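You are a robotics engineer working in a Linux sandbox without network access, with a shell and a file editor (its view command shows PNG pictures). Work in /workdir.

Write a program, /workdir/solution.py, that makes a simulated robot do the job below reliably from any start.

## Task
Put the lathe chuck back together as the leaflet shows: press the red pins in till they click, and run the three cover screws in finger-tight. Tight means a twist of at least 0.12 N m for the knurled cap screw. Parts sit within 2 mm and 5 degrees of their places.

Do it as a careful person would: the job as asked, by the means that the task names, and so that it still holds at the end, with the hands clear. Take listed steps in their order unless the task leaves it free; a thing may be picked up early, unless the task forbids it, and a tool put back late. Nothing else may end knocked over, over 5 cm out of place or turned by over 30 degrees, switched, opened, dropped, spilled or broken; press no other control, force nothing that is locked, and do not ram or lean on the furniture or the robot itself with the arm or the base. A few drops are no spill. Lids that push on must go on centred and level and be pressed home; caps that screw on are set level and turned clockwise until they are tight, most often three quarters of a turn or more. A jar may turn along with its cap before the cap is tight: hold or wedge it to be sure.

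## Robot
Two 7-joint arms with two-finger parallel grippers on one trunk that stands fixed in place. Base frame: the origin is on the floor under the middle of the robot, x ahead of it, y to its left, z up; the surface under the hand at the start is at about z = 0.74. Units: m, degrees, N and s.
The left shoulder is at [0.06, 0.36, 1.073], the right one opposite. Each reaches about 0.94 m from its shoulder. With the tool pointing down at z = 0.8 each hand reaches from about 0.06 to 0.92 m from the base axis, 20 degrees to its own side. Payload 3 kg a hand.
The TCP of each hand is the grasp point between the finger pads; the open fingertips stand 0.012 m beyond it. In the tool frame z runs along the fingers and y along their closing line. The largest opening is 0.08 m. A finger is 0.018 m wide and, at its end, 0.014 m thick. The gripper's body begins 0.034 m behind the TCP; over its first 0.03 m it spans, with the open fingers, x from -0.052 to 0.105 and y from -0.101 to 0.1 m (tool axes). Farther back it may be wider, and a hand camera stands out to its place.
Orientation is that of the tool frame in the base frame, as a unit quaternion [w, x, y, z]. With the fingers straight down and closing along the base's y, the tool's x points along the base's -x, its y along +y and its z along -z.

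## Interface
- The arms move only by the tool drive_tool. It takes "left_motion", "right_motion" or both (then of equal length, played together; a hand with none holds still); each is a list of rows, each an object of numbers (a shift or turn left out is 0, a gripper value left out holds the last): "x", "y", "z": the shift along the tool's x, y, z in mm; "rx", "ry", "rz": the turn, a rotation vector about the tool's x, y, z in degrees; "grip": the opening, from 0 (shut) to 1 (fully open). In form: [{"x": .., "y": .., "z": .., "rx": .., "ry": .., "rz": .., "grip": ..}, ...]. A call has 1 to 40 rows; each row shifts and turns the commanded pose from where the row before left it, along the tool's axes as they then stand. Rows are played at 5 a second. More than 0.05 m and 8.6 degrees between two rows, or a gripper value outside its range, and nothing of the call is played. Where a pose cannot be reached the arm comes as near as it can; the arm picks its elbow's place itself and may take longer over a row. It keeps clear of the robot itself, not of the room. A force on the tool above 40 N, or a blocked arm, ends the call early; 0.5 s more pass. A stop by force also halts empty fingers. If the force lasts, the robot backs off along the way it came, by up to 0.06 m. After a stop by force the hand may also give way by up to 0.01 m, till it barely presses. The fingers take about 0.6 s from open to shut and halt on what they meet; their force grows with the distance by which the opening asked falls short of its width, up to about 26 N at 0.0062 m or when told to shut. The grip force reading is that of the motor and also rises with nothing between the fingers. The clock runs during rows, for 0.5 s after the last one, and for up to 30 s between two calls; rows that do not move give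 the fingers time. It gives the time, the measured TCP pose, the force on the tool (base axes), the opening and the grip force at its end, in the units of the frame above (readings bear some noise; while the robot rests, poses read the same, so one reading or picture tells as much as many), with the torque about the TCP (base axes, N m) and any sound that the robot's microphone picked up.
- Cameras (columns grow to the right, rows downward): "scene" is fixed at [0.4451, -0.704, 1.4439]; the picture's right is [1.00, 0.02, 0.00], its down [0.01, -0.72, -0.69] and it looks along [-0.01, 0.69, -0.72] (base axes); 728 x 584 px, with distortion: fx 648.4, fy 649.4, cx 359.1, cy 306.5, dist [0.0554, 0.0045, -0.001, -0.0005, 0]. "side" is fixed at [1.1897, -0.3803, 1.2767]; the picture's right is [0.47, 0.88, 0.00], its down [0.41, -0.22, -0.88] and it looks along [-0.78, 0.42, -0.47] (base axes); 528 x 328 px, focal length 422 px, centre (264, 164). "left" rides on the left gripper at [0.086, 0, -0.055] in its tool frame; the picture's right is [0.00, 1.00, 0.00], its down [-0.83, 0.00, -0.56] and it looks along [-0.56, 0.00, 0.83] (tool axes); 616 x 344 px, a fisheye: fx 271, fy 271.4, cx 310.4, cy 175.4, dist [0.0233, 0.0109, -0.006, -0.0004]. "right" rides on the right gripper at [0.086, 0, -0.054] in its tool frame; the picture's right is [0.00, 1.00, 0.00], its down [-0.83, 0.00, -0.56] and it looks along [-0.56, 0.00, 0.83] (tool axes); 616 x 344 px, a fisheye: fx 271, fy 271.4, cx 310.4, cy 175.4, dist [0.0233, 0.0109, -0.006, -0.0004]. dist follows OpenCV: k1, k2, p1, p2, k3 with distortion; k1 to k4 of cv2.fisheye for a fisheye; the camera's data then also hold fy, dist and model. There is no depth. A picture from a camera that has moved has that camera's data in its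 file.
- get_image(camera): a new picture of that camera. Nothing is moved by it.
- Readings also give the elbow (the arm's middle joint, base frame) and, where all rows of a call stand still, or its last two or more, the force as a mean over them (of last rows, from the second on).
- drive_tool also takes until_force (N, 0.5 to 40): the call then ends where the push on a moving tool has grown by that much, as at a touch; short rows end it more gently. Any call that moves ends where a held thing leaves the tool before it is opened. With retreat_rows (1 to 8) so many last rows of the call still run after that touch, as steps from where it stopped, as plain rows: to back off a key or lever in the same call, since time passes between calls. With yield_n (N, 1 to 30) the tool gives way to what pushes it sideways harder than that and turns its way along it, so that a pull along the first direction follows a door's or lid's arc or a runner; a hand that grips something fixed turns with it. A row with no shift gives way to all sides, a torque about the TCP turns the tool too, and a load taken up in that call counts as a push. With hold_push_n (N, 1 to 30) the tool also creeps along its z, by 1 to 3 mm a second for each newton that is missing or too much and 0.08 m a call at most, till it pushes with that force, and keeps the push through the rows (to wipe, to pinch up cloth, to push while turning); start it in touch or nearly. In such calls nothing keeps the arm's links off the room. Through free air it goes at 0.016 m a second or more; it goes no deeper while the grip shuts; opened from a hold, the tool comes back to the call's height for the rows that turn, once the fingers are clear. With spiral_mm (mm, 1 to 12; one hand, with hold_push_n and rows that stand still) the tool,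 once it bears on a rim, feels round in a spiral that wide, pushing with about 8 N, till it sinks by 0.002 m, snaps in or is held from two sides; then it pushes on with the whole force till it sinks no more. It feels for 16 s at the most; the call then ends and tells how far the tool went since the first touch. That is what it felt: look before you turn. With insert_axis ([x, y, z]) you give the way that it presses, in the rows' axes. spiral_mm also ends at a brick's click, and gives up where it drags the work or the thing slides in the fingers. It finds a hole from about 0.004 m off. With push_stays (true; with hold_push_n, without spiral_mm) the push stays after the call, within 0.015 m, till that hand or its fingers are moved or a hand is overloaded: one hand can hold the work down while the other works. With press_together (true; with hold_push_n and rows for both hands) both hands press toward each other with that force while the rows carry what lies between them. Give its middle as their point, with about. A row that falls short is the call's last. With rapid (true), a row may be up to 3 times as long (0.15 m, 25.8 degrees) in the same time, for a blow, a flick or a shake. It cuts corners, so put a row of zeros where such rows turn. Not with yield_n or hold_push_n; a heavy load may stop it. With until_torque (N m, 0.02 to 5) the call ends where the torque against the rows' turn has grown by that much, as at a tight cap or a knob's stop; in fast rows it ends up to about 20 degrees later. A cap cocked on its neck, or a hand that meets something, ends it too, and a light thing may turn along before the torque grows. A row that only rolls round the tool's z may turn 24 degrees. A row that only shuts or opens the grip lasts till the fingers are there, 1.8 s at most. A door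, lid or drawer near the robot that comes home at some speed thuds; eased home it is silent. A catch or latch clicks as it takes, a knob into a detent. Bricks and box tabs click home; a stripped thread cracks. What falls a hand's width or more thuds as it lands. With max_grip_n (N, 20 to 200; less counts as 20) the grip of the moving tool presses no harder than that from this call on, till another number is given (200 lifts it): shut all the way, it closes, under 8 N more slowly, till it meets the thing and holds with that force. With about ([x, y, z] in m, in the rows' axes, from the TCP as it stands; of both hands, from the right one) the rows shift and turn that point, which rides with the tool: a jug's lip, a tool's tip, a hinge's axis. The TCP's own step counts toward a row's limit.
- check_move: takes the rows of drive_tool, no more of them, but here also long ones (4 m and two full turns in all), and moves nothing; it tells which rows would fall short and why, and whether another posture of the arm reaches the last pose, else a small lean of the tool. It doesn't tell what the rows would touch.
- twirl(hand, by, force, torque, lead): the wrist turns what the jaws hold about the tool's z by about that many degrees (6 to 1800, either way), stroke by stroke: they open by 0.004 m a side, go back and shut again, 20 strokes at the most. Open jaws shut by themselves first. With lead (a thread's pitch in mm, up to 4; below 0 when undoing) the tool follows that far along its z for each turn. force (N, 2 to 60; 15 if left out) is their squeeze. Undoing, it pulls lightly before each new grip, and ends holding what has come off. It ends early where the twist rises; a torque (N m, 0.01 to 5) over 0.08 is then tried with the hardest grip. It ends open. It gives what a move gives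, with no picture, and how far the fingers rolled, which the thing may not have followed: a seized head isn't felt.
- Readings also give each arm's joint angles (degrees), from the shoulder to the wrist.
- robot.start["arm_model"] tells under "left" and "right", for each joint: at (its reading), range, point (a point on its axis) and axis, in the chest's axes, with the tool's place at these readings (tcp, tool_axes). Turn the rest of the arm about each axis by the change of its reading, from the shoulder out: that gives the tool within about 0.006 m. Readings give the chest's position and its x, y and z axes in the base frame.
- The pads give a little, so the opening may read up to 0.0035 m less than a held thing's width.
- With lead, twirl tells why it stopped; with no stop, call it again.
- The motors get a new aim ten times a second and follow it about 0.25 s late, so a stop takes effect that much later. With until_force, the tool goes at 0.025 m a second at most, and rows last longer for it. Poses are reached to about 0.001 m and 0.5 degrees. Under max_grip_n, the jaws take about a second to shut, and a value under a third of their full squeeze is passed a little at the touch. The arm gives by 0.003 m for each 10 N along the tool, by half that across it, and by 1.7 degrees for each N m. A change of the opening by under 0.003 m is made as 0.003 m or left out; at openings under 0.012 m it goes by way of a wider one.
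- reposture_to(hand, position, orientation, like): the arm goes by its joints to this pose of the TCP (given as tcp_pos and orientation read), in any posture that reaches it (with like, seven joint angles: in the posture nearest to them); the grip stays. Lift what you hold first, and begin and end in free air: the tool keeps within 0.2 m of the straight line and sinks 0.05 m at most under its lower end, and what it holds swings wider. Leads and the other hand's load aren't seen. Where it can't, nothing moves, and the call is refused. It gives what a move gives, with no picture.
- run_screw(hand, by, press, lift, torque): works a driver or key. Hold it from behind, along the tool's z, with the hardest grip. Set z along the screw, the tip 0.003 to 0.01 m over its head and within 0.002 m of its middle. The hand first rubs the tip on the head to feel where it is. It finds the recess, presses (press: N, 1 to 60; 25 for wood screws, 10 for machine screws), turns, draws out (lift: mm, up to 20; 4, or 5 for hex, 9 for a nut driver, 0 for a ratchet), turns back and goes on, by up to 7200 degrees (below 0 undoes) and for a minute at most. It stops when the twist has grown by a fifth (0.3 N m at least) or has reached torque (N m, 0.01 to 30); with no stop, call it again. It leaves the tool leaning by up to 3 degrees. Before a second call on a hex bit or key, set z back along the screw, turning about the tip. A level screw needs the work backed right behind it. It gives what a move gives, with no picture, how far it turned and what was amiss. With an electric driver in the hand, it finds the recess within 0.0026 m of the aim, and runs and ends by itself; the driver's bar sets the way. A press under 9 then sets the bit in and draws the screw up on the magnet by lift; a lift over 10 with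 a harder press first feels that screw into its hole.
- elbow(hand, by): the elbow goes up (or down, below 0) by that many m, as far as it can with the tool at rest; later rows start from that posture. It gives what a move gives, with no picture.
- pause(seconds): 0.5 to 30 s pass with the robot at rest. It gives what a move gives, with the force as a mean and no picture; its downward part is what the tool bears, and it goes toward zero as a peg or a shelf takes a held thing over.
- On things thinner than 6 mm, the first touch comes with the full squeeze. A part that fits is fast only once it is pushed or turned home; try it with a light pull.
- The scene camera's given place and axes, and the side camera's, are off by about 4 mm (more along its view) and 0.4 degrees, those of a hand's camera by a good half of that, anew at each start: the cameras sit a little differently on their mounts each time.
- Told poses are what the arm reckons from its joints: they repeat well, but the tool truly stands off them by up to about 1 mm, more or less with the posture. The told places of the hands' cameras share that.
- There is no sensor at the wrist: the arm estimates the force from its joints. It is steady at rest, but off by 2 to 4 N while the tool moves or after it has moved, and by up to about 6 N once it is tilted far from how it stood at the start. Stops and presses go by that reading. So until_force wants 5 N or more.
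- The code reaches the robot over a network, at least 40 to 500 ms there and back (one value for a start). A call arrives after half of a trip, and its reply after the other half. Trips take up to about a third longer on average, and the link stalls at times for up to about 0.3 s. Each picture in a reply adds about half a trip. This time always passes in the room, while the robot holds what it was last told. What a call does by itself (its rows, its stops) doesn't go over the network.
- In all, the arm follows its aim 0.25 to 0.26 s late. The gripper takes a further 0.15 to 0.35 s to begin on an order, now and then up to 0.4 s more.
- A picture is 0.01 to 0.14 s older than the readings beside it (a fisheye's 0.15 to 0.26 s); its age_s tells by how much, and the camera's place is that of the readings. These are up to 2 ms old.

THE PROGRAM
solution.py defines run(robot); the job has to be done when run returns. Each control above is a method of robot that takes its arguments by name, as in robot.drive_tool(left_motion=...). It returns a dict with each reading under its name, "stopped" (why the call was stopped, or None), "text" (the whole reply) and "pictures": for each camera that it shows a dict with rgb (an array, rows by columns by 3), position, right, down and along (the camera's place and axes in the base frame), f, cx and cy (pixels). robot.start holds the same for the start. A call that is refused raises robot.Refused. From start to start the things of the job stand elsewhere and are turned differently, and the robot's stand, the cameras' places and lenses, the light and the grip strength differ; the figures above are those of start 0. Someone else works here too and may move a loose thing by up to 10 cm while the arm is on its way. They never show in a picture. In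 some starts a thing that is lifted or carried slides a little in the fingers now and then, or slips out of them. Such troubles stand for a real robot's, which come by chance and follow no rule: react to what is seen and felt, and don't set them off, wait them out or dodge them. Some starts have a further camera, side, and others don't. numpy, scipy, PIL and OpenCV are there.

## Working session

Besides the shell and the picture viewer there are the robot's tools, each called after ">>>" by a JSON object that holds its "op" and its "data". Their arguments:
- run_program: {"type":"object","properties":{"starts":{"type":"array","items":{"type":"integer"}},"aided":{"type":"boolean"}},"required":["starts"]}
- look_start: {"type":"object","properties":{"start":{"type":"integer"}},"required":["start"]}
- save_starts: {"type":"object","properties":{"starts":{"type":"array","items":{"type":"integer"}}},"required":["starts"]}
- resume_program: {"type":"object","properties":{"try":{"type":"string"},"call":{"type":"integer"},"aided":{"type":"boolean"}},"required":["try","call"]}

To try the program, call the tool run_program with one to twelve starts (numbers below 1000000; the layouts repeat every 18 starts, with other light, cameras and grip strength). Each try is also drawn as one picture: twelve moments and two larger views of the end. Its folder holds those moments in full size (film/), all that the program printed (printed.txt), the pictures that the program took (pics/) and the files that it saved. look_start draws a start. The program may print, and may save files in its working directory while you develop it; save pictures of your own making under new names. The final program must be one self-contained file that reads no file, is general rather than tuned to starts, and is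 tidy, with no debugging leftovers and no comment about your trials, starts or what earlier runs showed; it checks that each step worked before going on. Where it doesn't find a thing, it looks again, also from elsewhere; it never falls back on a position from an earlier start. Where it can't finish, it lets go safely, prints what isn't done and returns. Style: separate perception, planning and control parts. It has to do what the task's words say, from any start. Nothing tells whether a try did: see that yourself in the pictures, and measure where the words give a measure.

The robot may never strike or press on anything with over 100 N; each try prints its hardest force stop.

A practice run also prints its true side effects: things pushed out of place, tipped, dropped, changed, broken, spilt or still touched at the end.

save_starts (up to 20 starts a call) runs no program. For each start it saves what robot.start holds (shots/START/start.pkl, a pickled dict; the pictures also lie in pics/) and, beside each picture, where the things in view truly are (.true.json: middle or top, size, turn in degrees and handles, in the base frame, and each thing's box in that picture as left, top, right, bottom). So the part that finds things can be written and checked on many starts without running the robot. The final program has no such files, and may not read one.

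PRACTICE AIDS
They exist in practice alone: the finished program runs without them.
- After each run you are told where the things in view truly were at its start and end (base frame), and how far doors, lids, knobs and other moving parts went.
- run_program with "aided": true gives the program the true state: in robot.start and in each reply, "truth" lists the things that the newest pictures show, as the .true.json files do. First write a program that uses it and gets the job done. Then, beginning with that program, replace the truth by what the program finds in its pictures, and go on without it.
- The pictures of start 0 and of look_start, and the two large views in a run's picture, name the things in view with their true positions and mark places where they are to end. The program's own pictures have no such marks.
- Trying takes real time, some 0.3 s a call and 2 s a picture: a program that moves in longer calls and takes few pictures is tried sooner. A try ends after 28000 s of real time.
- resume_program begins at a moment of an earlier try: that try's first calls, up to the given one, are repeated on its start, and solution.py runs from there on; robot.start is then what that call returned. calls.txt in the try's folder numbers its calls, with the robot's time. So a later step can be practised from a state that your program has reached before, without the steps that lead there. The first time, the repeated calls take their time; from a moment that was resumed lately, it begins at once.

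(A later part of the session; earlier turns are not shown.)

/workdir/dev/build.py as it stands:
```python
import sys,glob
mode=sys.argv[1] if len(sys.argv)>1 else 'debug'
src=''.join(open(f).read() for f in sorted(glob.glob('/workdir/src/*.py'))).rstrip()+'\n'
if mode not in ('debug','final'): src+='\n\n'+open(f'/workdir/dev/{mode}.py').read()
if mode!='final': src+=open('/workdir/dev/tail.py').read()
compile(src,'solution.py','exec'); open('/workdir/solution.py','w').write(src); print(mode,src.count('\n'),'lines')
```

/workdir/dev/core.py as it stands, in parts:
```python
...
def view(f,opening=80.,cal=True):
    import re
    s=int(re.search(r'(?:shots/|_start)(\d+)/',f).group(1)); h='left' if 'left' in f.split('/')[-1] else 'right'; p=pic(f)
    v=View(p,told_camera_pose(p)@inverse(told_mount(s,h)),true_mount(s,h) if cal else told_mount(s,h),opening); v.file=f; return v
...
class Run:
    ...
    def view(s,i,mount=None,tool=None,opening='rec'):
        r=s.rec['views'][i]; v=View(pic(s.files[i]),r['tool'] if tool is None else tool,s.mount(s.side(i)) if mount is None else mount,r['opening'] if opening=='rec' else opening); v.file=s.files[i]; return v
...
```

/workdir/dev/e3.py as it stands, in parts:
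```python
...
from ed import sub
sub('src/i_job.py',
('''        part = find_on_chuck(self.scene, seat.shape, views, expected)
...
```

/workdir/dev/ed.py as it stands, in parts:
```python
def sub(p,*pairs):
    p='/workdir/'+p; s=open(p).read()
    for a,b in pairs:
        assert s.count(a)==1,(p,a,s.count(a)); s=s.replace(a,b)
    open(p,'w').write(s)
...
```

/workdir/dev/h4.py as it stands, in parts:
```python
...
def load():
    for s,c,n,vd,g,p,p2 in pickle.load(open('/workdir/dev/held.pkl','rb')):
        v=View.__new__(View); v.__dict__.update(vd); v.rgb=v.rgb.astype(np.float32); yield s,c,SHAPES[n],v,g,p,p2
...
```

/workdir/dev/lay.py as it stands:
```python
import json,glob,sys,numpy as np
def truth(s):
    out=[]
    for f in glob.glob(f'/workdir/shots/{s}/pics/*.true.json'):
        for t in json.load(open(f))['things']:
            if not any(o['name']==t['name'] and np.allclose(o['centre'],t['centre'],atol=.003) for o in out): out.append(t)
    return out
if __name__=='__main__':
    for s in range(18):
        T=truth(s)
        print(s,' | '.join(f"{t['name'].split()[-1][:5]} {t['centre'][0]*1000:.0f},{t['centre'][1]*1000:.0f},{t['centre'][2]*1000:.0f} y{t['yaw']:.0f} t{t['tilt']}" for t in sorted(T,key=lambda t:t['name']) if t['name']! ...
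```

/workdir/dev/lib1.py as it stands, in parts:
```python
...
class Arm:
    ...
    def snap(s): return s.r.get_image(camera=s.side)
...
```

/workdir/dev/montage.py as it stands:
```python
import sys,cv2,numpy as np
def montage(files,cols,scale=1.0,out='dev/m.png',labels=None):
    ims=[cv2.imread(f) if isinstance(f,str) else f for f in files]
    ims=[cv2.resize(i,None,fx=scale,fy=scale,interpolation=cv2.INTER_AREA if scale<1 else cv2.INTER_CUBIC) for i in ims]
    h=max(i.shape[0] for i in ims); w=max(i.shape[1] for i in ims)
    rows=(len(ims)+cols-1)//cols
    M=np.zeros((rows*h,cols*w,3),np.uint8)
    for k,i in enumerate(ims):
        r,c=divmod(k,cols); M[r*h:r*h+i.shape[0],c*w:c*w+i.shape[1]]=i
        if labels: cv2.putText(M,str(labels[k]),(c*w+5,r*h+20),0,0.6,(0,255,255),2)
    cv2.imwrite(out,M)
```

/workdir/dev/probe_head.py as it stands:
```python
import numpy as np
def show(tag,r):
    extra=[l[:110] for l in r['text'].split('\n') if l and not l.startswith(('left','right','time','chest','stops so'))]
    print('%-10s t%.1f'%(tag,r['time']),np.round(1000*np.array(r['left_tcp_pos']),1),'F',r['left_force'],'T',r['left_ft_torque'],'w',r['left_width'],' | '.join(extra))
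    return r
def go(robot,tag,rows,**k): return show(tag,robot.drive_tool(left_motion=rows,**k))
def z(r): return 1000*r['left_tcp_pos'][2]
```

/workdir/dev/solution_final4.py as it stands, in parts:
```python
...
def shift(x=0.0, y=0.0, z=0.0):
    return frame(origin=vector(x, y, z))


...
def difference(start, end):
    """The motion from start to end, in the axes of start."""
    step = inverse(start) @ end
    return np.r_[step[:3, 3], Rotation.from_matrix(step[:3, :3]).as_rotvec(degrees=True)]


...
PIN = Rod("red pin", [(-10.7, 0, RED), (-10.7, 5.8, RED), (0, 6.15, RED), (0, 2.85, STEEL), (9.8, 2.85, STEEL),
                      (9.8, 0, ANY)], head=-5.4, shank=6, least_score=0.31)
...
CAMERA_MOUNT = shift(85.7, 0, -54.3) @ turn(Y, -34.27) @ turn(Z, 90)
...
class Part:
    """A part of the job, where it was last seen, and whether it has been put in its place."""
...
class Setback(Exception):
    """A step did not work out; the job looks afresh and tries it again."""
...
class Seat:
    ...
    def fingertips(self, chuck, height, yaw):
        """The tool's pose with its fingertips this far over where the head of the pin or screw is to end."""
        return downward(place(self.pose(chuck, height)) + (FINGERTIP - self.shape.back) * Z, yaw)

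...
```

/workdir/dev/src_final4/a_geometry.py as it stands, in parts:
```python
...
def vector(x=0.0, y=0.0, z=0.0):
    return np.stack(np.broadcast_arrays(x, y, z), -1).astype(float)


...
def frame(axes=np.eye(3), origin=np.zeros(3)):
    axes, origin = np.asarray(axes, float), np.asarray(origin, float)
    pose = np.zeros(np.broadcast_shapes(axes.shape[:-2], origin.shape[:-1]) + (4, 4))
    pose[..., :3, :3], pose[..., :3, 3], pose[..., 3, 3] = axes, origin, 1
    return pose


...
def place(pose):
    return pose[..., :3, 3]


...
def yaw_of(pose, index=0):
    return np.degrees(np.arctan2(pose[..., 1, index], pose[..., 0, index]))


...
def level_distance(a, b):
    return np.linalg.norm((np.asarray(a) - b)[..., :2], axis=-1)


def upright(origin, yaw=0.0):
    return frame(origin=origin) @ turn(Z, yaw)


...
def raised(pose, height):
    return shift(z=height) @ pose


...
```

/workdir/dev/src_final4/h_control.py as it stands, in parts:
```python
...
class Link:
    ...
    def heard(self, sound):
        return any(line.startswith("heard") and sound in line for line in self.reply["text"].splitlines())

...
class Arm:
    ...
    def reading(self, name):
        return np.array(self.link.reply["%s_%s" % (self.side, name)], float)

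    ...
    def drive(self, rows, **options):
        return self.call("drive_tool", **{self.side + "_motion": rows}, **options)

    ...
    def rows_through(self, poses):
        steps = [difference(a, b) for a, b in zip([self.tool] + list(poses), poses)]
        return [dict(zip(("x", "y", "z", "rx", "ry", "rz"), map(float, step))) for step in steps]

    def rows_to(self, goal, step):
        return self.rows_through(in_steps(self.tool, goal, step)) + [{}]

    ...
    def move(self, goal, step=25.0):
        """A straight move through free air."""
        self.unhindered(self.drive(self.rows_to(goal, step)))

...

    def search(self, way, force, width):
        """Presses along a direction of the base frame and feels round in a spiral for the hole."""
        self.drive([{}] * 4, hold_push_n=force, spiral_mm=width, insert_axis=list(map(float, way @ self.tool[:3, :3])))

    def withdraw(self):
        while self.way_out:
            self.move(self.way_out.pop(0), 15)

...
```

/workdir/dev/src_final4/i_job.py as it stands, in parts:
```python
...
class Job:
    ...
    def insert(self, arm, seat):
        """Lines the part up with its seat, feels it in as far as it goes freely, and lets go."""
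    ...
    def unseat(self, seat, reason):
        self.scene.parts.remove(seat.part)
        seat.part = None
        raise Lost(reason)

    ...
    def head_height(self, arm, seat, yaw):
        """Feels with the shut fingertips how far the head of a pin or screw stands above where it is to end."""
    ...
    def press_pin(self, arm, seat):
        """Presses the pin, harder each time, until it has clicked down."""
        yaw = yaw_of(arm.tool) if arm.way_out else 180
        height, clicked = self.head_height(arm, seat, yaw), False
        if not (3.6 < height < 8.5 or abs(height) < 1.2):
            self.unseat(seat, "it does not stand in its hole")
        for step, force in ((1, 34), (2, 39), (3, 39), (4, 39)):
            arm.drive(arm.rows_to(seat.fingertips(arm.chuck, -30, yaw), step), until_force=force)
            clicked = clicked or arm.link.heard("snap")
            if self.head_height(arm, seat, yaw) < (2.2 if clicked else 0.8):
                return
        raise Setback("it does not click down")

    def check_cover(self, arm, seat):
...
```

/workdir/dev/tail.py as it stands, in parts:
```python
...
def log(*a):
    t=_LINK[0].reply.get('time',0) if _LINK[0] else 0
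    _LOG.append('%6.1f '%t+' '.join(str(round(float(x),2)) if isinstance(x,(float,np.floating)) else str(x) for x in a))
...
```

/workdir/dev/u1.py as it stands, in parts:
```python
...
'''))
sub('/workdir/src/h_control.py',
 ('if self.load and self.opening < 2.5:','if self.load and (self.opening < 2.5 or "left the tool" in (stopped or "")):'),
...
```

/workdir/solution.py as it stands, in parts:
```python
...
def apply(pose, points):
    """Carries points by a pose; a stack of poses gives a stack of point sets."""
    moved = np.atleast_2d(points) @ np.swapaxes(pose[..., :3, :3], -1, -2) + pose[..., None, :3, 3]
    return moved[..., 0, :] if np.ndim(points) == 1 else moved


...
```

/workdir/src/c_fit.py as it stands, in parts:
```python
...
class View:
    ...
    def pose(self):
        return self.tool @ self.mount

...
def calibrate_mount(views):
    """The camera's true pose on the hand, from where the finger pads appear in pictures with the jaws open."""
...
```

```bash
cd /workdir && python dev/build.py final; cd dev; cat > p15.py <<'E'
from core import *
rng=np.random.default_rng(0); bad=0; n=0; t0=time.time(); S=[]
for s in [18007,18004]+list(range(500000,500040))+list(range(18)):
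    for h in ('left','right'):
        v=view(f'/workdir/shots/{s}/pics/000_{h}.png',cal=False); v.mount=CAMERA_MOUNT
        f=calibrate_mount([v]); S.append(f.score)
        # move the assumed mount so that the true one is far off it
        off=np.clip(rng.normal(0,1,3)*(3,3,6),(-6,-6,-12),(6,6,12)); v.mount=f.pose@shift(*-off); g=calibrate_mount([v]); e=difference(f.pose,g.pose); n+=1
        if np.abs(e[:3]).max()>.6 or f.score<.62: bad+=1; print(s,h,'%.2f %.2f'%(f.score,g.score),difference(CAMERA_MOUNT,f.pose)[:3],'off',off,'err',e[:3])
print(bad,n,'t/cal %.2f'%((time.time()-t0)/n/2),np.percentile(S,(0,5,50)))
E
timeout 560 python p15.py
```

```text
final 2151 lines
500006 right 0.58 0.58 [-0.09  1.27  2.48] off [-3.62 -0.01  3.94] err [-0.01 -0.06  0.09]
3 right 0.62 0.61 [-0.06  1.12 -2.37] off [-4.01 -2.93 -0.13] err [ 0.06  0.01 -0.01]
2 120 t/cal 0.62 [0.58 0.67 0.75]
```

```bash
cd /workdir && head -16 runs/047_start18004/printed.txt | cut -c1-200; ls runs | tail -4; grep -c . runs/047_start18004/printed.txt
```

```text
start      t645.2 [ 6.295e+02 -7.000e-01  8.435e+02] F [0.3, -0.5, 0.0] T [0.11, 0.1, -0.04] w 0.0 
[0.0, 0.966, 0.26, 0.001] [32.3, 38.2, 0.1, 98.0, -0.1, 43.7, -117.5]
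down       t647.2 [6.293e+02 1.000e-01 8.413e+02] F [-0.3, -0.8, 1.4] T [0.09, -0.02, 0.04] w 0.0 
1.5mm      t649.1 [ 6.297e+02 -1.000e-01  8.397e+02] F [0.4, -0.7, 2.9] T [0.08, 0.05, 0.04] w 0.0 
1.5mm      t651.0 [ 6.297e+02 -1.000e-01  8.397e+02] F [-0.7, 0.0, 5.5] T [0.1, 0.07, 0.04] w 0.0 
1.5mm      t652.9 [ 6.297e+02 -4.000e-01  8.397e+02] F [-2.1, 1.0, 9.2] T [0.11, 0.09, 0.03] w 0.0 
1.5mm      t654.7 [ 6.298e+02 -5.000e-01  8.396e+02] F [-2.9, 1.6, 11.1] T [0.13, 0.1, 0.03] w 0.0 
1.5mm      t656.6 [ 6.299e+02 -5.000e-01  8.395e+02] F [-3.8, 0.6, 14.4] T [0.1, 0.13, 0.03] w 0.0 
1.5mm      t658.5 [629.7  -1.1 839.3] F [-4.8, 2.5, 16.5] T [0.13, 0.15, 0.03] w 0.0 
1.5mm      t660.4 [629.8  -1.1 839.2] F [-6.2, 2.2, 20.1] T [0.12, 0.17, 0.03] w 0.0 
1.5mm      t662.2 [ 6.294e+02 -4.000e-01  8.386e+02] F [-5.0, 3.1, 20.3] T [0.14, 0.13, 0.03] w 0.0 
1.5mm      t664.1 [ 6.296e+02 -5.000e-01  8.385e+02] F [-7.4, 3.5, 23.6] T [0.15, 0.19, 0.04] w 0.0 
1.5mm      t666.0 [ 6.296e+02 -6.000e-01  8.384e+02] F [-9.0, 4.4, 27.4] T [0.17, 0.22, 0.02] w 0.0 
1.5mm      t667.9 [ 6.297e+02 -7.000e-01  8.383e+02] F [-9.7, 4.8, 29.2] T [0.18, 0.23, 0.03] w 0.0 
1.5mm      t669.7 [629.8  -0.9 838.2] F [-11.3, 5.8, 33.1] T [0.2, 0.26, 0.02] w 0.0 
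1.5mm      t671.6 [629.8  -0.9 838.2] F [-12.4, 6.7, 35.2] T [0.21, 0.27, 0.03] w 0.0 
045_start18006
045_start18007
045_start18008
047_start18004
33
```

```bash
cd /workdir
sed -i '1a np.set_printoptions(suppress=True)\nfrom scipy.spatial.transform import Rotation as R' dev/probe_head.py
cat >> dev/probe_head.py <<'E'
def shift_base(r,v,n=1):
    w,x,y,zz=r['left_orientation']; t=R.from_quat([x,y,zz,w]).inv().apply(v)/n
    return [dict(zip('xyz',map(float,t)))]*n
E
cat dev/probe_head.py - > solution.py <<'E'
def run(robot):
    r=show('start',robot.start); z0=z(r); F0=np.array(r['left_force']); tot=np.zeros(3)
    r=go(robot,'down',[{'z':1}]*int(z0-839)+[{}]*3)
    for k in range(22):
        F=np.array(r['left_force'])-F0; v=np.r_[0.3*F[:2],-2 if F[2]<25 else -1]; tot+=v
        r=go(robot,'%.1f,%.1f,%.0f'%tuple(tot),shift_base(r,v,2)+[{}]*3)
        if r['stopped'] or 'snap' in r['text']: break
    r=go(robot,'up',[{'z':-8}]*4+[{}])
E
```

```text
(no output)
```

>>> {"op": "resume_program", "data": {"try": "045_start18004", "call": 298}}

```text
start 18004: the program ran to its end; ended at 664 s after 10 calls; force stops 0; side effects: none; picture: runs/048_start18004/film.png
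truly, at the start (base frame, m): scroll gear middle [0.475, 0.141, 0.752], turned -11.0 degrees; thrust ring middle [0.39, -0.046, 0.744], turned -42.0 degrees; back cover middle [0.701, 0.335, 0.75], turned -33.0 degrees; pinion middle [0.52, -0.19, 0.761], turned -91.0 degrees; pinion middle [0.519, -0.255, 0.761], turned -91.0 degrees; pinion middle [0.518, -0.32, 0.761], turned -91.0 degrees; retaining pin middle [0.68, -0.283, 0.746], turned -80.0 degrees; knurled cap screw middle [0.382, -0.191, 0.748], turned 141.0 degrees; retaining pin middle [0.469, -0.087, 0.746], turned 176.0 degrees; knurled cap screw middle [0.776, -0.301, 0.748], turned -125.0 degrees; retaining pin middle [0.503, -0.402, 0.746], turned -103.0 degrees; knurled cap screw middle [0.723, -0.382, 0.748], turned -119.0 degrees; parts block middle [0.563, -0.256, 0.749], turned -91.0 degrees; leaflet middle [0.836, -0.014, 0.873], turned -92.0 degrees
truly, at the end (base frame, m): scroll gear middle [0.57, 0.0, 0.786], turned -18.0 degrees; thrust ring middle [0.57, 0.0, 0.802], turned 81.0 degrees; back cover middle [0.701, 0.335, 0.75], turned -33.0 degrees; pinion middle [0.545, 0.043, 0.794], turned -150.0 degrees; pinion middle [0.545, -0.042, 0.794], turned -30.0 degrees; pinion middle [0.619, 0.0, 0.794], turned 90.0 degrees; retaining pin middle [0.54, -0.052, 0.81], turned 120.0 degrees; knurled cap screw middle [0.382, -0.191, 0.748], turned 141.0 degrees; retaining pin middle [0.54, 0.052, 0.81], turned -59.0 degrees; knurled cap screw middle [0.776, -0.301, 0.748], turned -125.0 degrees; retaining pin middle [0.63, 0.0, 0.811], turned 120.0 degrees; knurled cap screw middle [0.723, -0.382, 0.748], turned -119.0 degrees; leaflet middle [0.836, -0.014, 0.873], turned -92.0 degrees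; parts block middle [0.563, -0.256, 0.749], turned -91.0 degrees
start      t645.2 [629.5  -0.7 843.5] F [0.3, -0.5, 0.0] T [0.11, 0.1, -0.04] w 0.0 
down       t647.4 [629.3   0.1 840.3] F [-0.4, -0.7, 1.5] T [0.11, -0.02, 0.09] w 0.0 
-0.2,-0.1,-2 t649.3 [629.4  -0.1 839.8] F [-1.5, 0.0, 5.1] T [0.11, 0.03, 0.13] w 0.0 
-0.8,0.1,-4 t651.2 [629.1  -0.6 839.6] F [-1.1, 0.7, 8.3] T [0.08, 0.02, 0.07] w 0.0 
-1.2,0.5,-6 t653.1 [628.6  -0.1 839.1] F [-1.4, 0.2, 10.1] T [0.1, 0.06, 0.08] w 0.0 
-1.7,0.7,-8 t654.9 [628.4   0.1 838.3] F [-2.0, 0.0, 12.8] T [0.07, 0.04, 0.14] w 0.0 
-2.4,0.8,-10 t656.8 [628.3   0.2 838. ] F [-2.3, 0.1, 15.2] T [0.07, 0.05, 0.14] w 0.0 
-3.1,1.0,-12 t658.7 [627.9   0.4 837.6] F [-0.3, 0.4, 18.2] T [0.06, 0.04, 0.15] w 0.0 
-3.3,1.3,-14 t660.5 [627.9   0.3 837.2] F [-0.8, 0.9, 20.0] T [0.03, 0.05, 0.13] w 0.0 
-3.7,1.7,-16 t662.4 [627.9   0.3 833.4] F [-1.2, 1.7, 17.6] T [-0.02, -0.06, 0.17] w 0.0 heard: snap
up         t664.3 [625.7   1.9 855.2] F [0.3, 0.5, 0.6] T [-0.17, 0.02, -0.04] w 0.0
```

```bash
cd /workdir && python dev/build.py final; cat $(ls -d runs/*_start18004 | tail -1)/printed.txt | cut -c1-200
```

```text
final 2151 lines
start      t645.2 [629.5  -0.7 843.5] F [0.3, -0.5, 0.0] T [0.11, 0.1, -0.04] w 0.0 
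down       t647.4 [629.3   0.1 840.3] F [-0.4, -0.7, 1.5] T [0.11, -0.02, 0.09] w 0.0 
-0.2,-0.1,-2 t649.3 [629.4  -0.1 839.8] F [-1.5, 0.0, 5.1] T [0.11, 0.03, 0.13] w 0.0 
-0.8,0.1,-4 t651.2 [629.1  -0.6 839.6] F [-1.1, 0.7, 8.3] T [0.08, 0.02, 0.07] w 0.0 
-1.2,0.5,-6 t653.1 [628.6  -0.1 839.1] F [-1.4, 0.2, 10.1] T [0.1, 0.06, 0.08] w 0.0 
-1.7,0.7,-8 t654.9 [628.4   0.1 838.3] F [-2.0, 0.0, 12.8] T [0.07, 0.04, 0.14] w 0.0 
-2.4,0.8,-10 t656.8 [628.3   0.2 838. ] F [-2.3, 0.1, 15.2] T [0.07, 0.05, 0.14] w 0.0 
-3.1,1.0,-12 t658.7 [627.9   0.4 837.6] F [-0.3, 0.4, 18.2] T [0.06, 0.04, 0.15] w 0.0 
-3.3,1.3,-14 t660.5 [627.9   0.3 837.2] F [-0.8, 0.9, 20.0] T [0.03, 0.05, 0.13] w 0.0 
-3.7,1.7,-16 t662.4 [627.9   0.3 833.4] F [-1.2, 1.7, 17.6] T [-0.02, -0.06, 0.17] w 0.0 heard: snap
up         t664.3 [625.7   1.9 855.2] F [0.3, 0.5, 0.6] T [-0.17, 0.02, -0.04] w 0.0 
```

```bash
cd /workdir && python - <<'E'
import sys; sys.path.insert(0,'/workdir/dev')
from ed import sub
sub('src/h_control.py',('''    def search(self, way, force, width):
''','''    def press_down(self, thrust):
        """Presses nearly as hard as the robot allows, thrusts on by so much if nothing has snapped by then, and comes
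        back; tells whether it heard a snap. Under load the arm also shoves sideways, which would bind a part in its
        hole, so every step gives way to the side load."""
        free, gone, snapped = self.reading("force"), np.zeros(3), False
        for _ in range(30):
            force = self.reading("force")
            last = np.linalg.norm(force) > 33
            depth = thrust * (not snapped) if last else np.clip((38 - force[2]) / 7, 1, 3)
            step = vector(*0.2 * (force - free)[:2], -depth)
            stopped = self.drive(self.rows_through([frame(origin=step) @ self.tool]) + [{}] * 3)
            gone, snapped = gone + step, snapped or self.link.heard("snap")
            if stopped or last:
                break
        if not stopped:
            self.move(frame(origin=-gone) @ self.tool, 10)
        return snapped

    def search(self, way, force, width):
'''))
sub('src/i_job.py',('''        yaw = yaw_of(arm.tool) if arm.way_out else 180
        height, clicked = self.head_height(arm, seat, yaw), False
        if not (3.6 < height < 8.5 or abs(height) < 1.2):
            self.unseat(seat, "it does not stand in its hole")
        for step, force in ((1, 34), (2, 39), (3, 39), (4, 39)):
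            arm.drive(arm.rows_to(seat.fingertips(arm.chuck, -30, yaw), step), until_force=force)
            clicked = clicked or arm.link.heard("snap")
            if self.head_height(arm, seat, yaw) < (2.2 if clicked else 0.8):
                return
        raise Setback("it does not click down")
''','''        just_set, clicked = bool(arm.way_out), False
        yaw = yaw_of(arm.tool) if just_set else 180
        height = self.head_height(arm, seat, yaw)
        if just_set and not (3.6 < height < 8.5 or abs(height) < 1.2):
            self.unseat(seat, "it does not stand in its hole")
        for thrust in (0, 4, 7, 10):
            arm.drive([{"grip": 0}])  # a stop by force leaves the fingers slack
            clicked = arm.press_down(thrust) or clicked
            if self.head_height(arm, seat, yaw) < (2.2 if clicked else 0.8):
                return
        self.unseat(seat, "it does not click down")
'''))
E
cat > dev/x_press.py <<'E'
# experiment: the new press on the pin that did not click, then once with the largest thrust on the seated pin
def run(robot):
    J=Job(robot); sc=J.scene; a=J.left; _LINK[0]=a.link
    sc.chuck=a.chuck=upright(vector(569.5,-.6,809.8))
    seat=min((s for s in J.seats if s.shape is PIN),key=lambda s:level_distance(place(s.pose(sc.chuck)),place(a.tool)))
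    seat.part=Part(PIN,seat.pose(sc.chuck),True); sc.parts.append(seat.part); a.way_out=[a.tool,raised(a.tool,25)]
    J.press_pin(a,seat); log('NOTE done; thrust test')
    a.drive([{"grip":0}]); a.press_down(10); J.head_height(a,seat,yaw_of(a.tool)); a.withdraw()
E
python dev/build.py x_press; grep -n "def vector" -A3 src/a_geometry.py | head -3; awk 'length>120' src/*.py
```

```text
x_press 2263 lines
27:def vector(x=0.0, y=0.0, z=0.0):
28-    return np.stack(np.broadcast_arrays(x, y, z), -1).astype(float)
29-
```

>>> {"op": "resume_program", "data": {"try": "045_start18004", "call": 298}}

```text
start 18004: the program ran to its end; ended at 715 s after 42 calls; force stops 1, the hardest at 52 N; side effects: none; picture: runs/049_start18004/film.png
truly, at the start (base frame, m): scroll gear middle [0.475, 0.141, 0.752], turned -11.0 degrees; thrust ring middle [0.39, -0.046, 0.744], turned -42.0 degrees; back cover middle [0.701, 0.335, 0.75], turned -33.0 degrees; pinion middle [0.52, -0.19, 0.761], turned -91.0 degrees; pinion middle [0.519, -0.255, 0.761], turned -91.0 degrees; pinion middle [0.518, -0.32, 0.761], turned -91.0 degrees; retaining pin middle [0.68, -0.283, 0.746], turned -80.0 degrees; knurled cap screw middle [0.382, -0.191, 0.748], turned 141.0 degrees; retaining pin middle [0.469, -0.087, 0.746], turned 176.0 degrees; knurled cap screw middle [0.776, -0.301, 0.748], turned -125.0 degrees; retaining pin middle [0.503, -0.402, 0.746], turned -103.0 degrees; knurled cap screw middle [0.723, -0.382, 0.748], turned -119.0 degrees; parts block middle [0.563, -0.256, 0.749], turned -91.0 degrees; leaflet middle [0.836, -0.014, 0.873], turned -92.0 degrees
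truly, at the end (base frame, m): scroll gear middle [0.57, 0.0, 0.786], turned -18.0 degrees; thrust ring middle [0.57, 0.0, 0.802], turned 81.0 degrees; back cover middle [0.701, 0.335, 0.75], turned -33.0 degrees; pinion middle [0.545, 0.043, 0.794], turned -150.0 degrees; pinion middle [0.545, -0.042, 0.794], turned -30.0 degrees; pinion middle [0.619, 0.0, 0.794], turned 90.0 degrees; retaining pin middle [0.54, -0.052, 0.81], turned 120.0 degrees; knurled cap screw middle [0.382, -0.191, 0.748], turned 141.0 degrees; retaining pin middle [0.54, 0.052, 0.81], turned -59.0 degrees; knurled cap screw middle [0.776, -0.301, 0.748], turned -125.0 degrees; retaining pin middle [0.63, 0.0, 0.81], turned 120.0 degrees; knurled cap screw middle [0.723, -0.382, 0.748], turned -119.0 degrees; leaflet middle [0.836, -0.014, 0.873], turned -92.0 degrees; parts block middle [0.563, -0.256, 0.749], turned -91.0 degrees
cpu 0 calls 42 pics 0
```

```bash
cd /workdir && python dev/build.py final; cat $(ls -d runs/*_start18004 | tail -1)/log.txt | cut -c1-170
```

```text
final 2170 lines
 647.4  #1 l m12 [629.6  -0.3 839.9] F [-0.2 -1.2  1.4] w 0.0 j7 -117 _force=7 STOP7
 649.1  #2 l m9 [629.6  -0.3 839.9] F [ 0.1 -0.4  1. ] w 0.0 j7 -117 _force=7 STOP4
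 650.5  #3 l m2 [629.5  -0.4 841.9] F [-0.3 -0.3  0.1] w 0.0 j7 -117  
 650.5 NOTE height 7.4
 651.5  #4 l g [629.6  -0.5 842. ] F [-0.3 -0.3  0. ] w 0.0 j7 -117  
 653.4  #5 l m4 [629.7  -0.4 839.5] F [ 0.8 -0.7  2.6] w 0.0 j7 -117  
 655.0  #6 l m4 [629.8  -0.3 839.5] F [-1.   0.7  7.4] w 0.0 j7 -117  
 656.7  #7 l m4 [629.9  -0.5 839.4] F [-3.   1.8 12.8] w 0.0 j7 -117  
 658.4  #8 l m4 [629.6  -0.2 838.6] F [-2.9  1.9 16.9] w 0.0 j7 -117  
 660.0  #9 l m4 [629.3  -0.3 837.9] F [-3.5  2.5 20. ] w 0.0 j7 -117  
 661.8  #10 l m4 [628.4   0.1 833.3] F [-2.8  0.7 18. ] w 0.0 j7 -117  heard: snap
 663.4  #11 l m4 [628.4   0.1 833.1] F [-4.2  1.7 21.8] w 0.0 j7 -117  
 665.1  #12 l m4 [628.2   0.2 833. ] F [-3.6  0.7 26.4] w 0.0 j7 -117  
 666.8  #13 l m4 [628.2   0.2 833. ] F [-1.   0.7 27. ] w 0.0 j7 -117  
 668.4  #14 l m4 [628.2   0.2 833. ] F [-2.7  1.8 30.8] w 0.0 j7 -117  
 670.1  #15 l m4 [628.2   0.2 833. ] F [-3.6  2.3 32.7] w 0.0 j7 -117  
 671.7  #16 l m4 [628.1   0.2 833. ] F [-1.2  0.2 33.2] w 0.0 j7 -117  
 673.4  #17 l m4 [628.1   0.2 833. ] F [-1.2  0.3 33.3] w 0.0 j7 -117  
 675.0  #18 l m4 [629.5  -0.6 841.9] F [1.  0.7 0.7] w 0.0 j7 -117  
 677.7  #19 l m10 [629.6  -0.8 833.1] F [0.4 0.  1.8] w 0.0 j7 -116 _force=7 STOP9
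 679.5  #20 l m5 [629.5  -0.9 833.1] F [ 0.3 -0.3  1. ] w 0.0 j7 -116 _force=7 STOP5
 680.8  #21 l m2 [629.5  -0.5 841.7] F [0.7 0.7 0.6] w 0.0 j7 -116  
 680.8 NOTE height 0.6
 680.8 NOTE done; thrust test
 681.8  #22 l g [629.5  -0.5 841.8] F [0.6 0.7 0.6] w 0.0 j7 -116  
 683.6  #23 l m4 [629.4  -0.5 839.4] F [0.8 0.7 0.4] w 0.0 j7 -116  
 685.2  #24 l m4 [629.6  -0.6 836.2] F [0.3 0.6 1.3] w 0.0 j7 -116  
 686.9  #25 l m4 [629.5  -0.6 833.5] F [0.8 0.3 1.7] w 0.0 j7 -116  
 688.5  #26 l m4 [629.6  -0.7 833.1] F [-1.4  1.6  7.3] w 0.0 j7 -116  
 690.2  #27 l m4 [629.6  -0.7 833.1] F [-3.8  3.2 13.3] w 0.0 j7 -116  
 691.9  #28 l m4 [629.6  -0.6 833. ] F [-2.9  2.3 18. ] w 0.0 j7 -116  
 693.5  #29 l m4 [629.6  -0.6 833. ] F [-1.6  2.5 21. ] w 0.0 j7 -116  
 695.2  #30 l m4 [629.6  -0.6 833. ] F [-3.8  4.1 26.7] w 0.0 j7 -116  
 696.9  #31 l m4 [629.5  -0.6 833. ] F [-1.2  1.8 27.3] w 0.0 j7 -116  
 698.6  #32 l m4 [629.5  -0.6 833. ] F [-2.8  2.8 31. ] w 0.0 j7 -116  
 700.2  #33 l m4 [629.5  -0.6 833. ] F [-0.2  0.7 31.6] w 0.0 j7 -116  
 702.0  #34 l m4 [629.5  -0.6 833. ] F [-1.1  1.2 33.6] w 0.0 j7 -116  
 703.2  #35 l m4 [630.6  -0.5 833.4] F [ 0.3 -0.6  1.4] w 0.2 j7 -116  stopped in row 2 (left hand): the force on the tool passed its limit at 52 N (the readings are from
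 704.4  #36 l m2 [628.8  -0.5 840.9] F [ 0.1 -0.1  0.1] w 0.0 j7 -116  
 705.7  #37 l m2 [629.6  -0.9 842.4] F [0.7 1.3 0.5] w 0.0 j7 -116  
 708.6  #38 l m11 [630.1  -0.6 833.1] F [ 0.6 -0.1  1.5] w 0.0 j7 -116 _force=7 STOP10
 710.5  #39 l m5 [629.7  -0.8 833.1] F [ 1.1 -0.4  1.5] w 0.0 j7 -116 _force=7 STOP5
 711.8  #40 l m2 [629.7  -0.7 842.4] F [0.9 0.9 0.6] w 0.0 j7 -116  
 711.8 NOTE height 0.6
 713.0  #41 l m2 [629.7  -0.8 842.3] F [0.9 0.9 0.6] w 0.0 j7 -116  
 714.5  #42 l m3 [628.9  -0.9 868.1] F [1.2 0.3 0.7] w 0.0 j7 -115  
```

```bash
cd /workdir && head -5 runs/045_start18007/printed.txt | cut -c1-200; grep -l Warning runs/*/printed.txt; grep -n -E "\.mean\(|np\.median|np\.mean" src/*.py | cut -c1-170
```

```text
Setback with the scroll gear: the chuck is not where it seemed to be.
Setback while clearing the hands: there is no clear way for the right hand.
Setback with the scroll gear: it has been moved.
solution.py:806: RuntimeWarning: Mean of empty slice.
  found += [part for part in cradled if steel[away_from([part], -1) == 0].mean() > 0.55]
runs/045_start18007/printed.txt
src/c_fit.py:7:    return np.stack([logs[..., 0] - logs[..., 1], logs[..., 2] - logs[..., 1], logs.mean(-1)], -1)
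src/c_fit.py:111:        score += edge_strength(edges, contrast_of(inner - outer, inner, outer), inner, outer).mean(0)
src/c_fit.py:135:    return Fit(posed(state), strength.mean(), (strength - 0.1).sum())
src/d_scene.py:176:        return np.median(tones[blueness > np.percentile(blueness, 92) - 0.14], 0)
src/d_scene.py:186:        return self.mean(layer, lambda x, y: (np.hypot(x, y) >= inner) & (np.hypot(x, y) <= outer), outer)
src/d_scene.py:189:        return self.mean(layer, lambda x, y: (x >= x_range[0]) & (x <= x_range[1]) & (np.abs(y) <= half_width),
src/d_scene.py:282:        found += [part for part in cradled if steel[away_from([part], -1) == 0].mean() > 0.55]
src/d_scene.py:312:    scene.block = find_block(views, Chart(views, scene, TABLE + np.mean(BLOCK_STEPS)), scene.block)
src/e_close.py:51:    base = vector(*centre[:2], np.median(spots[:, 2]))
src/f_planning.py:44:        (low, high), middle = (self.limits + self.MARGINS).T, self.limits[6].mean()
```

```bash
cd /workdir && grep -n "def press_down" -A48 src/h_control.py && sed -n 270,292p src/d_scene.py
```

```text
129:    def press_down(self, thrust):
130-        """Presses nearly as hard as the robot allows, thrusts on by so much if nothing has snapped by then, and comes
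131-        back; tells whether it heard a snap. Under load the arm also shoves sideways, which would bind a part in its
132-        hole, so every step gives way to the side load."""
133-        free, gone, snapped = self.reading("force"), np.zeros(3), False
134-        for _ in range(30):
135-            force = self.reading("force")
136-            last = np.linalg.norm(force) > 33
137-            depth = thrust * (not snapped) if last else np.clip((38 - force[2]) / 7, 1, 3)
138-            step = vector(*0.2 * (force - free)[:2], -depth)
139-            stopped = self.drive(self.rows_through([frame(origin=step) @ self.tool]) + [{}] * 3)
140-            gone, snapped = gone + step, snapped or self.link.heard("snap")
141-            if stopped or last:
142-                break
143-        if not stopped:
144-            self.move(frame(origin=-gone) @ self.tool, 10)
145-        return snapped
146-
147-    def search(self, way, force, width):
148-        """Presses along a direction of the base frame and feels round in a spiral for the hole."""
149-        self.drive([{}] * 4, hold_push_n=force, spiral_mm=width, insert_axis=list(map(float, way @ self.tool[:3, :3])))
150-
151-    def withdraw(self):
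152-        while self.way_out:
153-            self.move(self.way_out.pop(0), 15)
154-
155-    def reposture(self, pose, joints):
156-        x, y, z, w = map(float, Rotation.from_matrix(pose[:3, :3]).as_quat())
157-        self.unhindered(self.call("reposture_to", hand=self.side, position=list(map(float, place(pose) / 1000)),
158-                                  orientation=[w, x, y, z], like=list(map(float, joints))))
159-
160-    def travel(self, goal):
161-        """Goes to a pose by a planned route, and by another one if the robot refuses that. The arm picks its own
162-        posture on a straight move, so the route is planned anew from the joints' readings once the hand has risen."""
163-        if self.load and self.carry(goal):
164-            return
165-        refused = []
166-        for _ in range(16):
167-            (rise, stops), leg = self.planner.route(self, goal, refused), np.zeros((2, 7))
168-            try:
169-                if rise[2, 3] > self.tool[2, 3] + 3:
170-                    self.move(rise)
171-                    continue
172-                for pose, joints in stops:
173-                    leg = np.array([self.joints, joints])
174-                    self.reposture(pose, joints)
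175-                if np.abs(difference(self.tool, goal)).max() > 3:
176-                    self.move(goal)
177-                return
            part.shape.distance(apply(inverse(part.pose), chart.points)) > gap for part in parts], 0)

    def guesses(shape, score_at, least, apart, yaws=(0.0,)):
        doubt = 0.6 ** sum(level_distance(chart.points, spot) < 12 for kind, spot in scene.dismissed if kind is shape)
        count = wanted.get(shape, 0) - sum(part.shape is shape for part in found)
        return [Part(shape, lying(place(peak), yaw_of(peak)) @ shift(z=-shape.middle))
                for peak in chart.peaks(lambda yaw: doubt * clear * score_at(yaw), least, count, apart, yaws)]

    plain = chuck_distance(apply(inverse(scene.chuck), chart.points)) > 3
    steel, found = np.maximum(chart.grey, chart.dark), []
    if scene.block is not None:
        cradled = [Part(PINION, pose) for pose in cradles(scene.block)]
        found += [part for part in cradled if steel[away_from([part], -1) == 0].mean() > 0.55]
        plain = plain * away_from(cradled, 9)
        on_block = apply(inverse(scene.block), chart.points)[..., :2]
        off_outline = np.abs((np.abs(on_block) - np.array(BLOCK_SIZE) / 2).max(-1))
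        steel = np.where(off_outline < 9, chart.dark, steel)
        for hole in apply(scene.block, BLOCK_HOLES):
            plain = plain * (level_distance(chart.points, hole) > 7)
    bare = np.maximum(chart.table, scene.support(chart.points) > TABLE)
    clear = away_from(scene.parts, 3) * ramp(chart.ring_mean(bare, 14, 45), 0.25, 0.5)
    clear *= chart.points[..., 0] < scene.back_wall - 30
    bar = steel * away_from(found, 9) * (level_distance(chart.points, place(scene.chuck)) > PLATE_RADIUS + 2)
```

```bash
cd /workdir && cat dev/ed.py && cat dev/build.py && wc -l src/*.py && ls
```

```text
def sub(p,*pairs):
    p='/workdir/'+p; s=open(p).read()
    for a,b in pairs:
        assert s.count(a)==1,(p,a,s.count(a)); s=s.replace(a,b)
    open(p,'w').write(s)
def between(p,a,b,new):
    p='/workdir/'+p; s=open(p).read(); i=s.index(a); j=s.index(b,i) if b else len(s); open(p,'w').write(s[:i]+new+s[j:])
import sys,glob
mode=sys.argv[1] if len(sys.argv)>1 else 'debug'
src=''.join(open(f).read() for f in sorted(glob.glob('/workdir/src/*.py'))).rstrip()+'\n'
if mode not in ('debug','final'): src+='\n\n'+open(f'/workdir/dev/{mode}.py').read()
if mode!='final': src+=open('/workdir/dev/tail.py').read()
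compile(src,'solution.py','exec'); open('/workdir/solution.py','w').write(src); print(mode,src.count('\n'),'lines')
   141 src/a_geometry.py
   228 src/b_shapes.py
   155 src/c_fit.py
   319 src/d_scene.py
   169 src/e_close.py
   262 src/f_planning.py
   250 src/g_grasps.py
   211 src/h_control.py
   437 src/i_job.py
  2172 total
dev
pics
runs
shots
solution.py
src
start0
```

```bash
cd /workdir && cat src/h_control.py
```

```text
# ======================================================================================================
# Control: one arm's moves, grip and camera
# ======================================================================================================

class Link:
    """The robot, and its latest readings."""

    def __init__(self, robot):
        self.robot, self.reply = robot, robot.start

    def heard(self, sound):
        return any(line.startswith("heard") and sound in line for line in self.reply["text"].splitlines())

    def in_reach(self, **motion):
        with suppress(self.robot.Refused):
            return "every row is in reach" in self.robot.check_move(**motion)["text"]
        return False

    def call(self, tool, **arguments):
        try:
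            self.reply = getattr(self.robot, tool)(**arguments)
        except self.robot.Refused as refusal:
            raise NoWay("the robot refused a move: %s" % refusal) from refusal
        return self.reply


class Arm:
    def __init__(self, link, planner, side, kinematics):
        self.link, self.planner, self.side, self.kinematics = link, planner, side, kinematics
        self.sign, self.other, self.parked = 1 if side == "left" else -1, None, False
        self.mount, self.mount_score = CAMERA_MOUNT, 0.0
        self.chuck = None  # the chuck's pose by this arm's own reckoning
        self.load = None  # (shape, pose in the tool's frame) of what it holds
        self.way_out = []  # poses through which it can leave the tight place it is in

    def reading(self, name):
        return np.array(self.link.reply["%s_%s" % (self.side, name)], float)

    @property
    def tool(self):
        w, x, y, z = self.reading("orientation")
        return frame(Rotation.from_quat([x, y, z, w]).as_matrix(), 1000 * self.reading("tcp_pos"))

    @property
    def joints(self):
        return self.reading("joint angles")

    @property
    def opening(self):
        return 1000 * float(self.reading("width"))

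    def look(self):
        picture = self.link.robot.get_image(camera=self.side)["pictures"][self.side]
        return View(picture, self.tool, self.mount, self.opening)

    def call(self, tool, **arguments):
        """Runs one of the robot's moves, and tells why it was stopped, if it was."""
        self.parked = False
        stopped = self.link.call(tool, **arguments)["stopped"]
        for arm in (self, self.other):
            if arm.load and (arm.opening < 2.5 or "(%s hand): the held thing left" % arm.side in (stopped or "")):
                shape, arm.load = arm.load[0], None
                raise Lost("the %s slipped out of the fingers" % shape.name)
        return stopped

    def drive(self, rows, **options):
        return self.call("drive_tool", **{self.side + "_motion": rows}, **options)

    def grip(self, opening):
        if abs(opening - self.opening) > 1.5:
            self.drive([{"grip": float(np.clip(opening / FULL_OPENING, 0, 1))}])

    def close_on(self, width):
        """Shuts the fingers, and tells whether they hold something of this width, or of any if it is None."""
        self.grip(0)
        return self.opening > 2.5 if width is None else -3.2 < self.opening - width < 1

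    def release(self, opening):
        """Lets go; tells what twist about the vertical went off the hand. The torque reading drifts while the arm
        moves, but not while only the fingers do."""
        self.load, before = None, self.reading("ft_torque")
        self.grip(opening)
        return (before - self.reading("ft_torque"))[2]

    def rows_through(self, poses):
        steps = [difference(a, b) for a, b in zip([self.tool] + list(poses), poses)]
        return [dict(zip(("x", "y", "z", "rx", "ry", "rz"), map(float, step))) for step in steps]

    def rows_to(self, goal, step):
        return self.rows_through(in_steps(self.tool, goal, step)) + [{}]

    def unhindered(self, stopped):
        if stopped:
            raise Setback("a move of the %s hand was stopped: %s" % (self.side, stopped))

    def move(self, goal, step=25.0):
        """A straight move through free air."""
        self.unhindered(self.drive(self.rows_to(goal, step)))

    def carry(self, goal):
        """Takes the load to the goal by a low way, gently; tells whether the arm could go such a way."""
        way = self.planner.low_way(self, goal)
        poses = [pose for a, b in zip([self.tool] + way, way) for pose in in_steps(a, b, 1.2 * CARRY_STEP)]
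        for first in range(0, len(poses), 39):
            rows = self.rows_through(poses[first:first + 39]) + [{}]
            if not self.link.in_reach(**{self.side + "_motion": rows}):
                return False
            self.unhindered(self.drive(rows))
        return np.abs(difference(self.tool, goal)).max() < 3

    def settle(self, goal, within=0.8):
        """Moves to a goal nearby and works off what error is left."""
        for gain in (1, 0.7, 0.7):
            error = difference(self.tool, goal)
            if np.linalg.norm(error[:3]) < within and np.linalg.norm(error[3:]) < 0.7 * within:
                break
            self.move(self.tool @ motion(gain * error), 15)

    def feel(self, goal, force, step=3.0):
        """Moves towards the goal until it meets this force; tells how far short of the goal it ended."""
        way, short = unit(place(goal) - place(self.tool)), np.inf
        for _ in range(4):
            stopped = self.drive(self.rows_to(goal, step), until_force=force)
            before, short = short, float((place(goal) - place(self.tool)) @ way)
            if not stopped or short < 1 or before - short < 0.8:
                break
        return short

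    def press_down(self, thrust):
        """Presses nearly as hard as the robot allows, thrusts on by so much if nothing has snapped by then, and comes
        back; tells whether it heard a snap. Under load the arm also shoves sideways, which would bind a part in its
        hole, so every step gives way to the side load."""
        free, gone, snapped = self.reading("force"), np.zeros(3), False
        for _ in range(30):
            force = self.reading("force")
            last = np.linalg.norm(force) > 33
            depth = thrust * (not snapped) if last else np.clip((38 - force[2]) / 7, 1, 3)
            step = vector(*0.2 * (force - free)[:2], -depth)
            stopped = self.drive(self.rows_through([frame(origin=step) @ self.tool]) + [{}] * 3)
            gone, snapped = gone + step, snapped or self.link.heard("snap")
            if stopped or last:
                break
        if not stopped:
            self.move(frame(origin=-gone) @ self.tool, 10)
        return snapped

    def search(self, way, force, width):
        """Presses along a direction of the base frame and feels round in a spiral for the hole."""
        self.drive([{}] * 4, hold_push_n=force, spiral_mm=width, insert_axis=list(map(float, way @ self.tool[:3, :3])))

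    def withdraw(self):
        while self.way_out:
            self.move(self.way_out.pop(0), 15)

    def reposture(self, pose, joints):
        x, y, z, w = map(float, Rotation.from_matrix(pose[:3, :3]).as_quat())
        self.unhindered(self.call("reposture_to", hand=self.side, position=list(map(float, place(pose) / 1000)),
                                  orientation=[w, x, y, z], like=list(map(float, joints))))

    def travel(self, goal):
        """Goes to a pose by a planned route, and by another one if the robot refuses that. The arm picks its own
        posture on a straight move, so the route is planned anew from the joints' readings once the hand has risen."""
        if self.load and self.carry(goal):
            return
        refused = []
        for _ in range(16):
            (rise, stops), leg = self.planner.route(self, goal, refused), np.zeros((2, 7))
            try:
                if rise[2, 3] > self.tool[2, 3] + 3:
                    self.move(rise)
                    continue
                for pose, joints in stops:
                    leg = np.array([self.joints, joints])
                    self.reposture(pose, joints)
                if np.abs(difference(self.tool, goal)).max() > 3:
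                    self.move(goal)
                return
            except NoWay:
                refused.append(leg)
        raise NoWay("the robot refuses every way for the %s hand" % self.side)

    def travel_to_any(self, goals):
        for goal in goals:
            with suppress(NoWay):
                return self.travel(goal)
        raise NoWay("the %s hand cannot get there" % self.side)

    def park(self):
        if not self.parked:
            self.travel(downward(vector(400, 470 * self.sign, 1050), 180))
            self.parked = True

    def take_turn(self):
        """Has the other hand make room; if this one hems it in, this one leaves first."""
        try:
            self.other.park()
        except NoWay:
            self.park()
            self.other.park()

    def close_views(self, target, distances, ignore=()):
        """Two pictures of a place from different sides."""
        self.take_turn()
        self.grip(FULL_OPENING)
        views = []
        for _ in range(2):
            self.travel_to_any(self.planner.viewpoints(self, target, views, distances, ignore))
            views.append(self.look())
        return views
```

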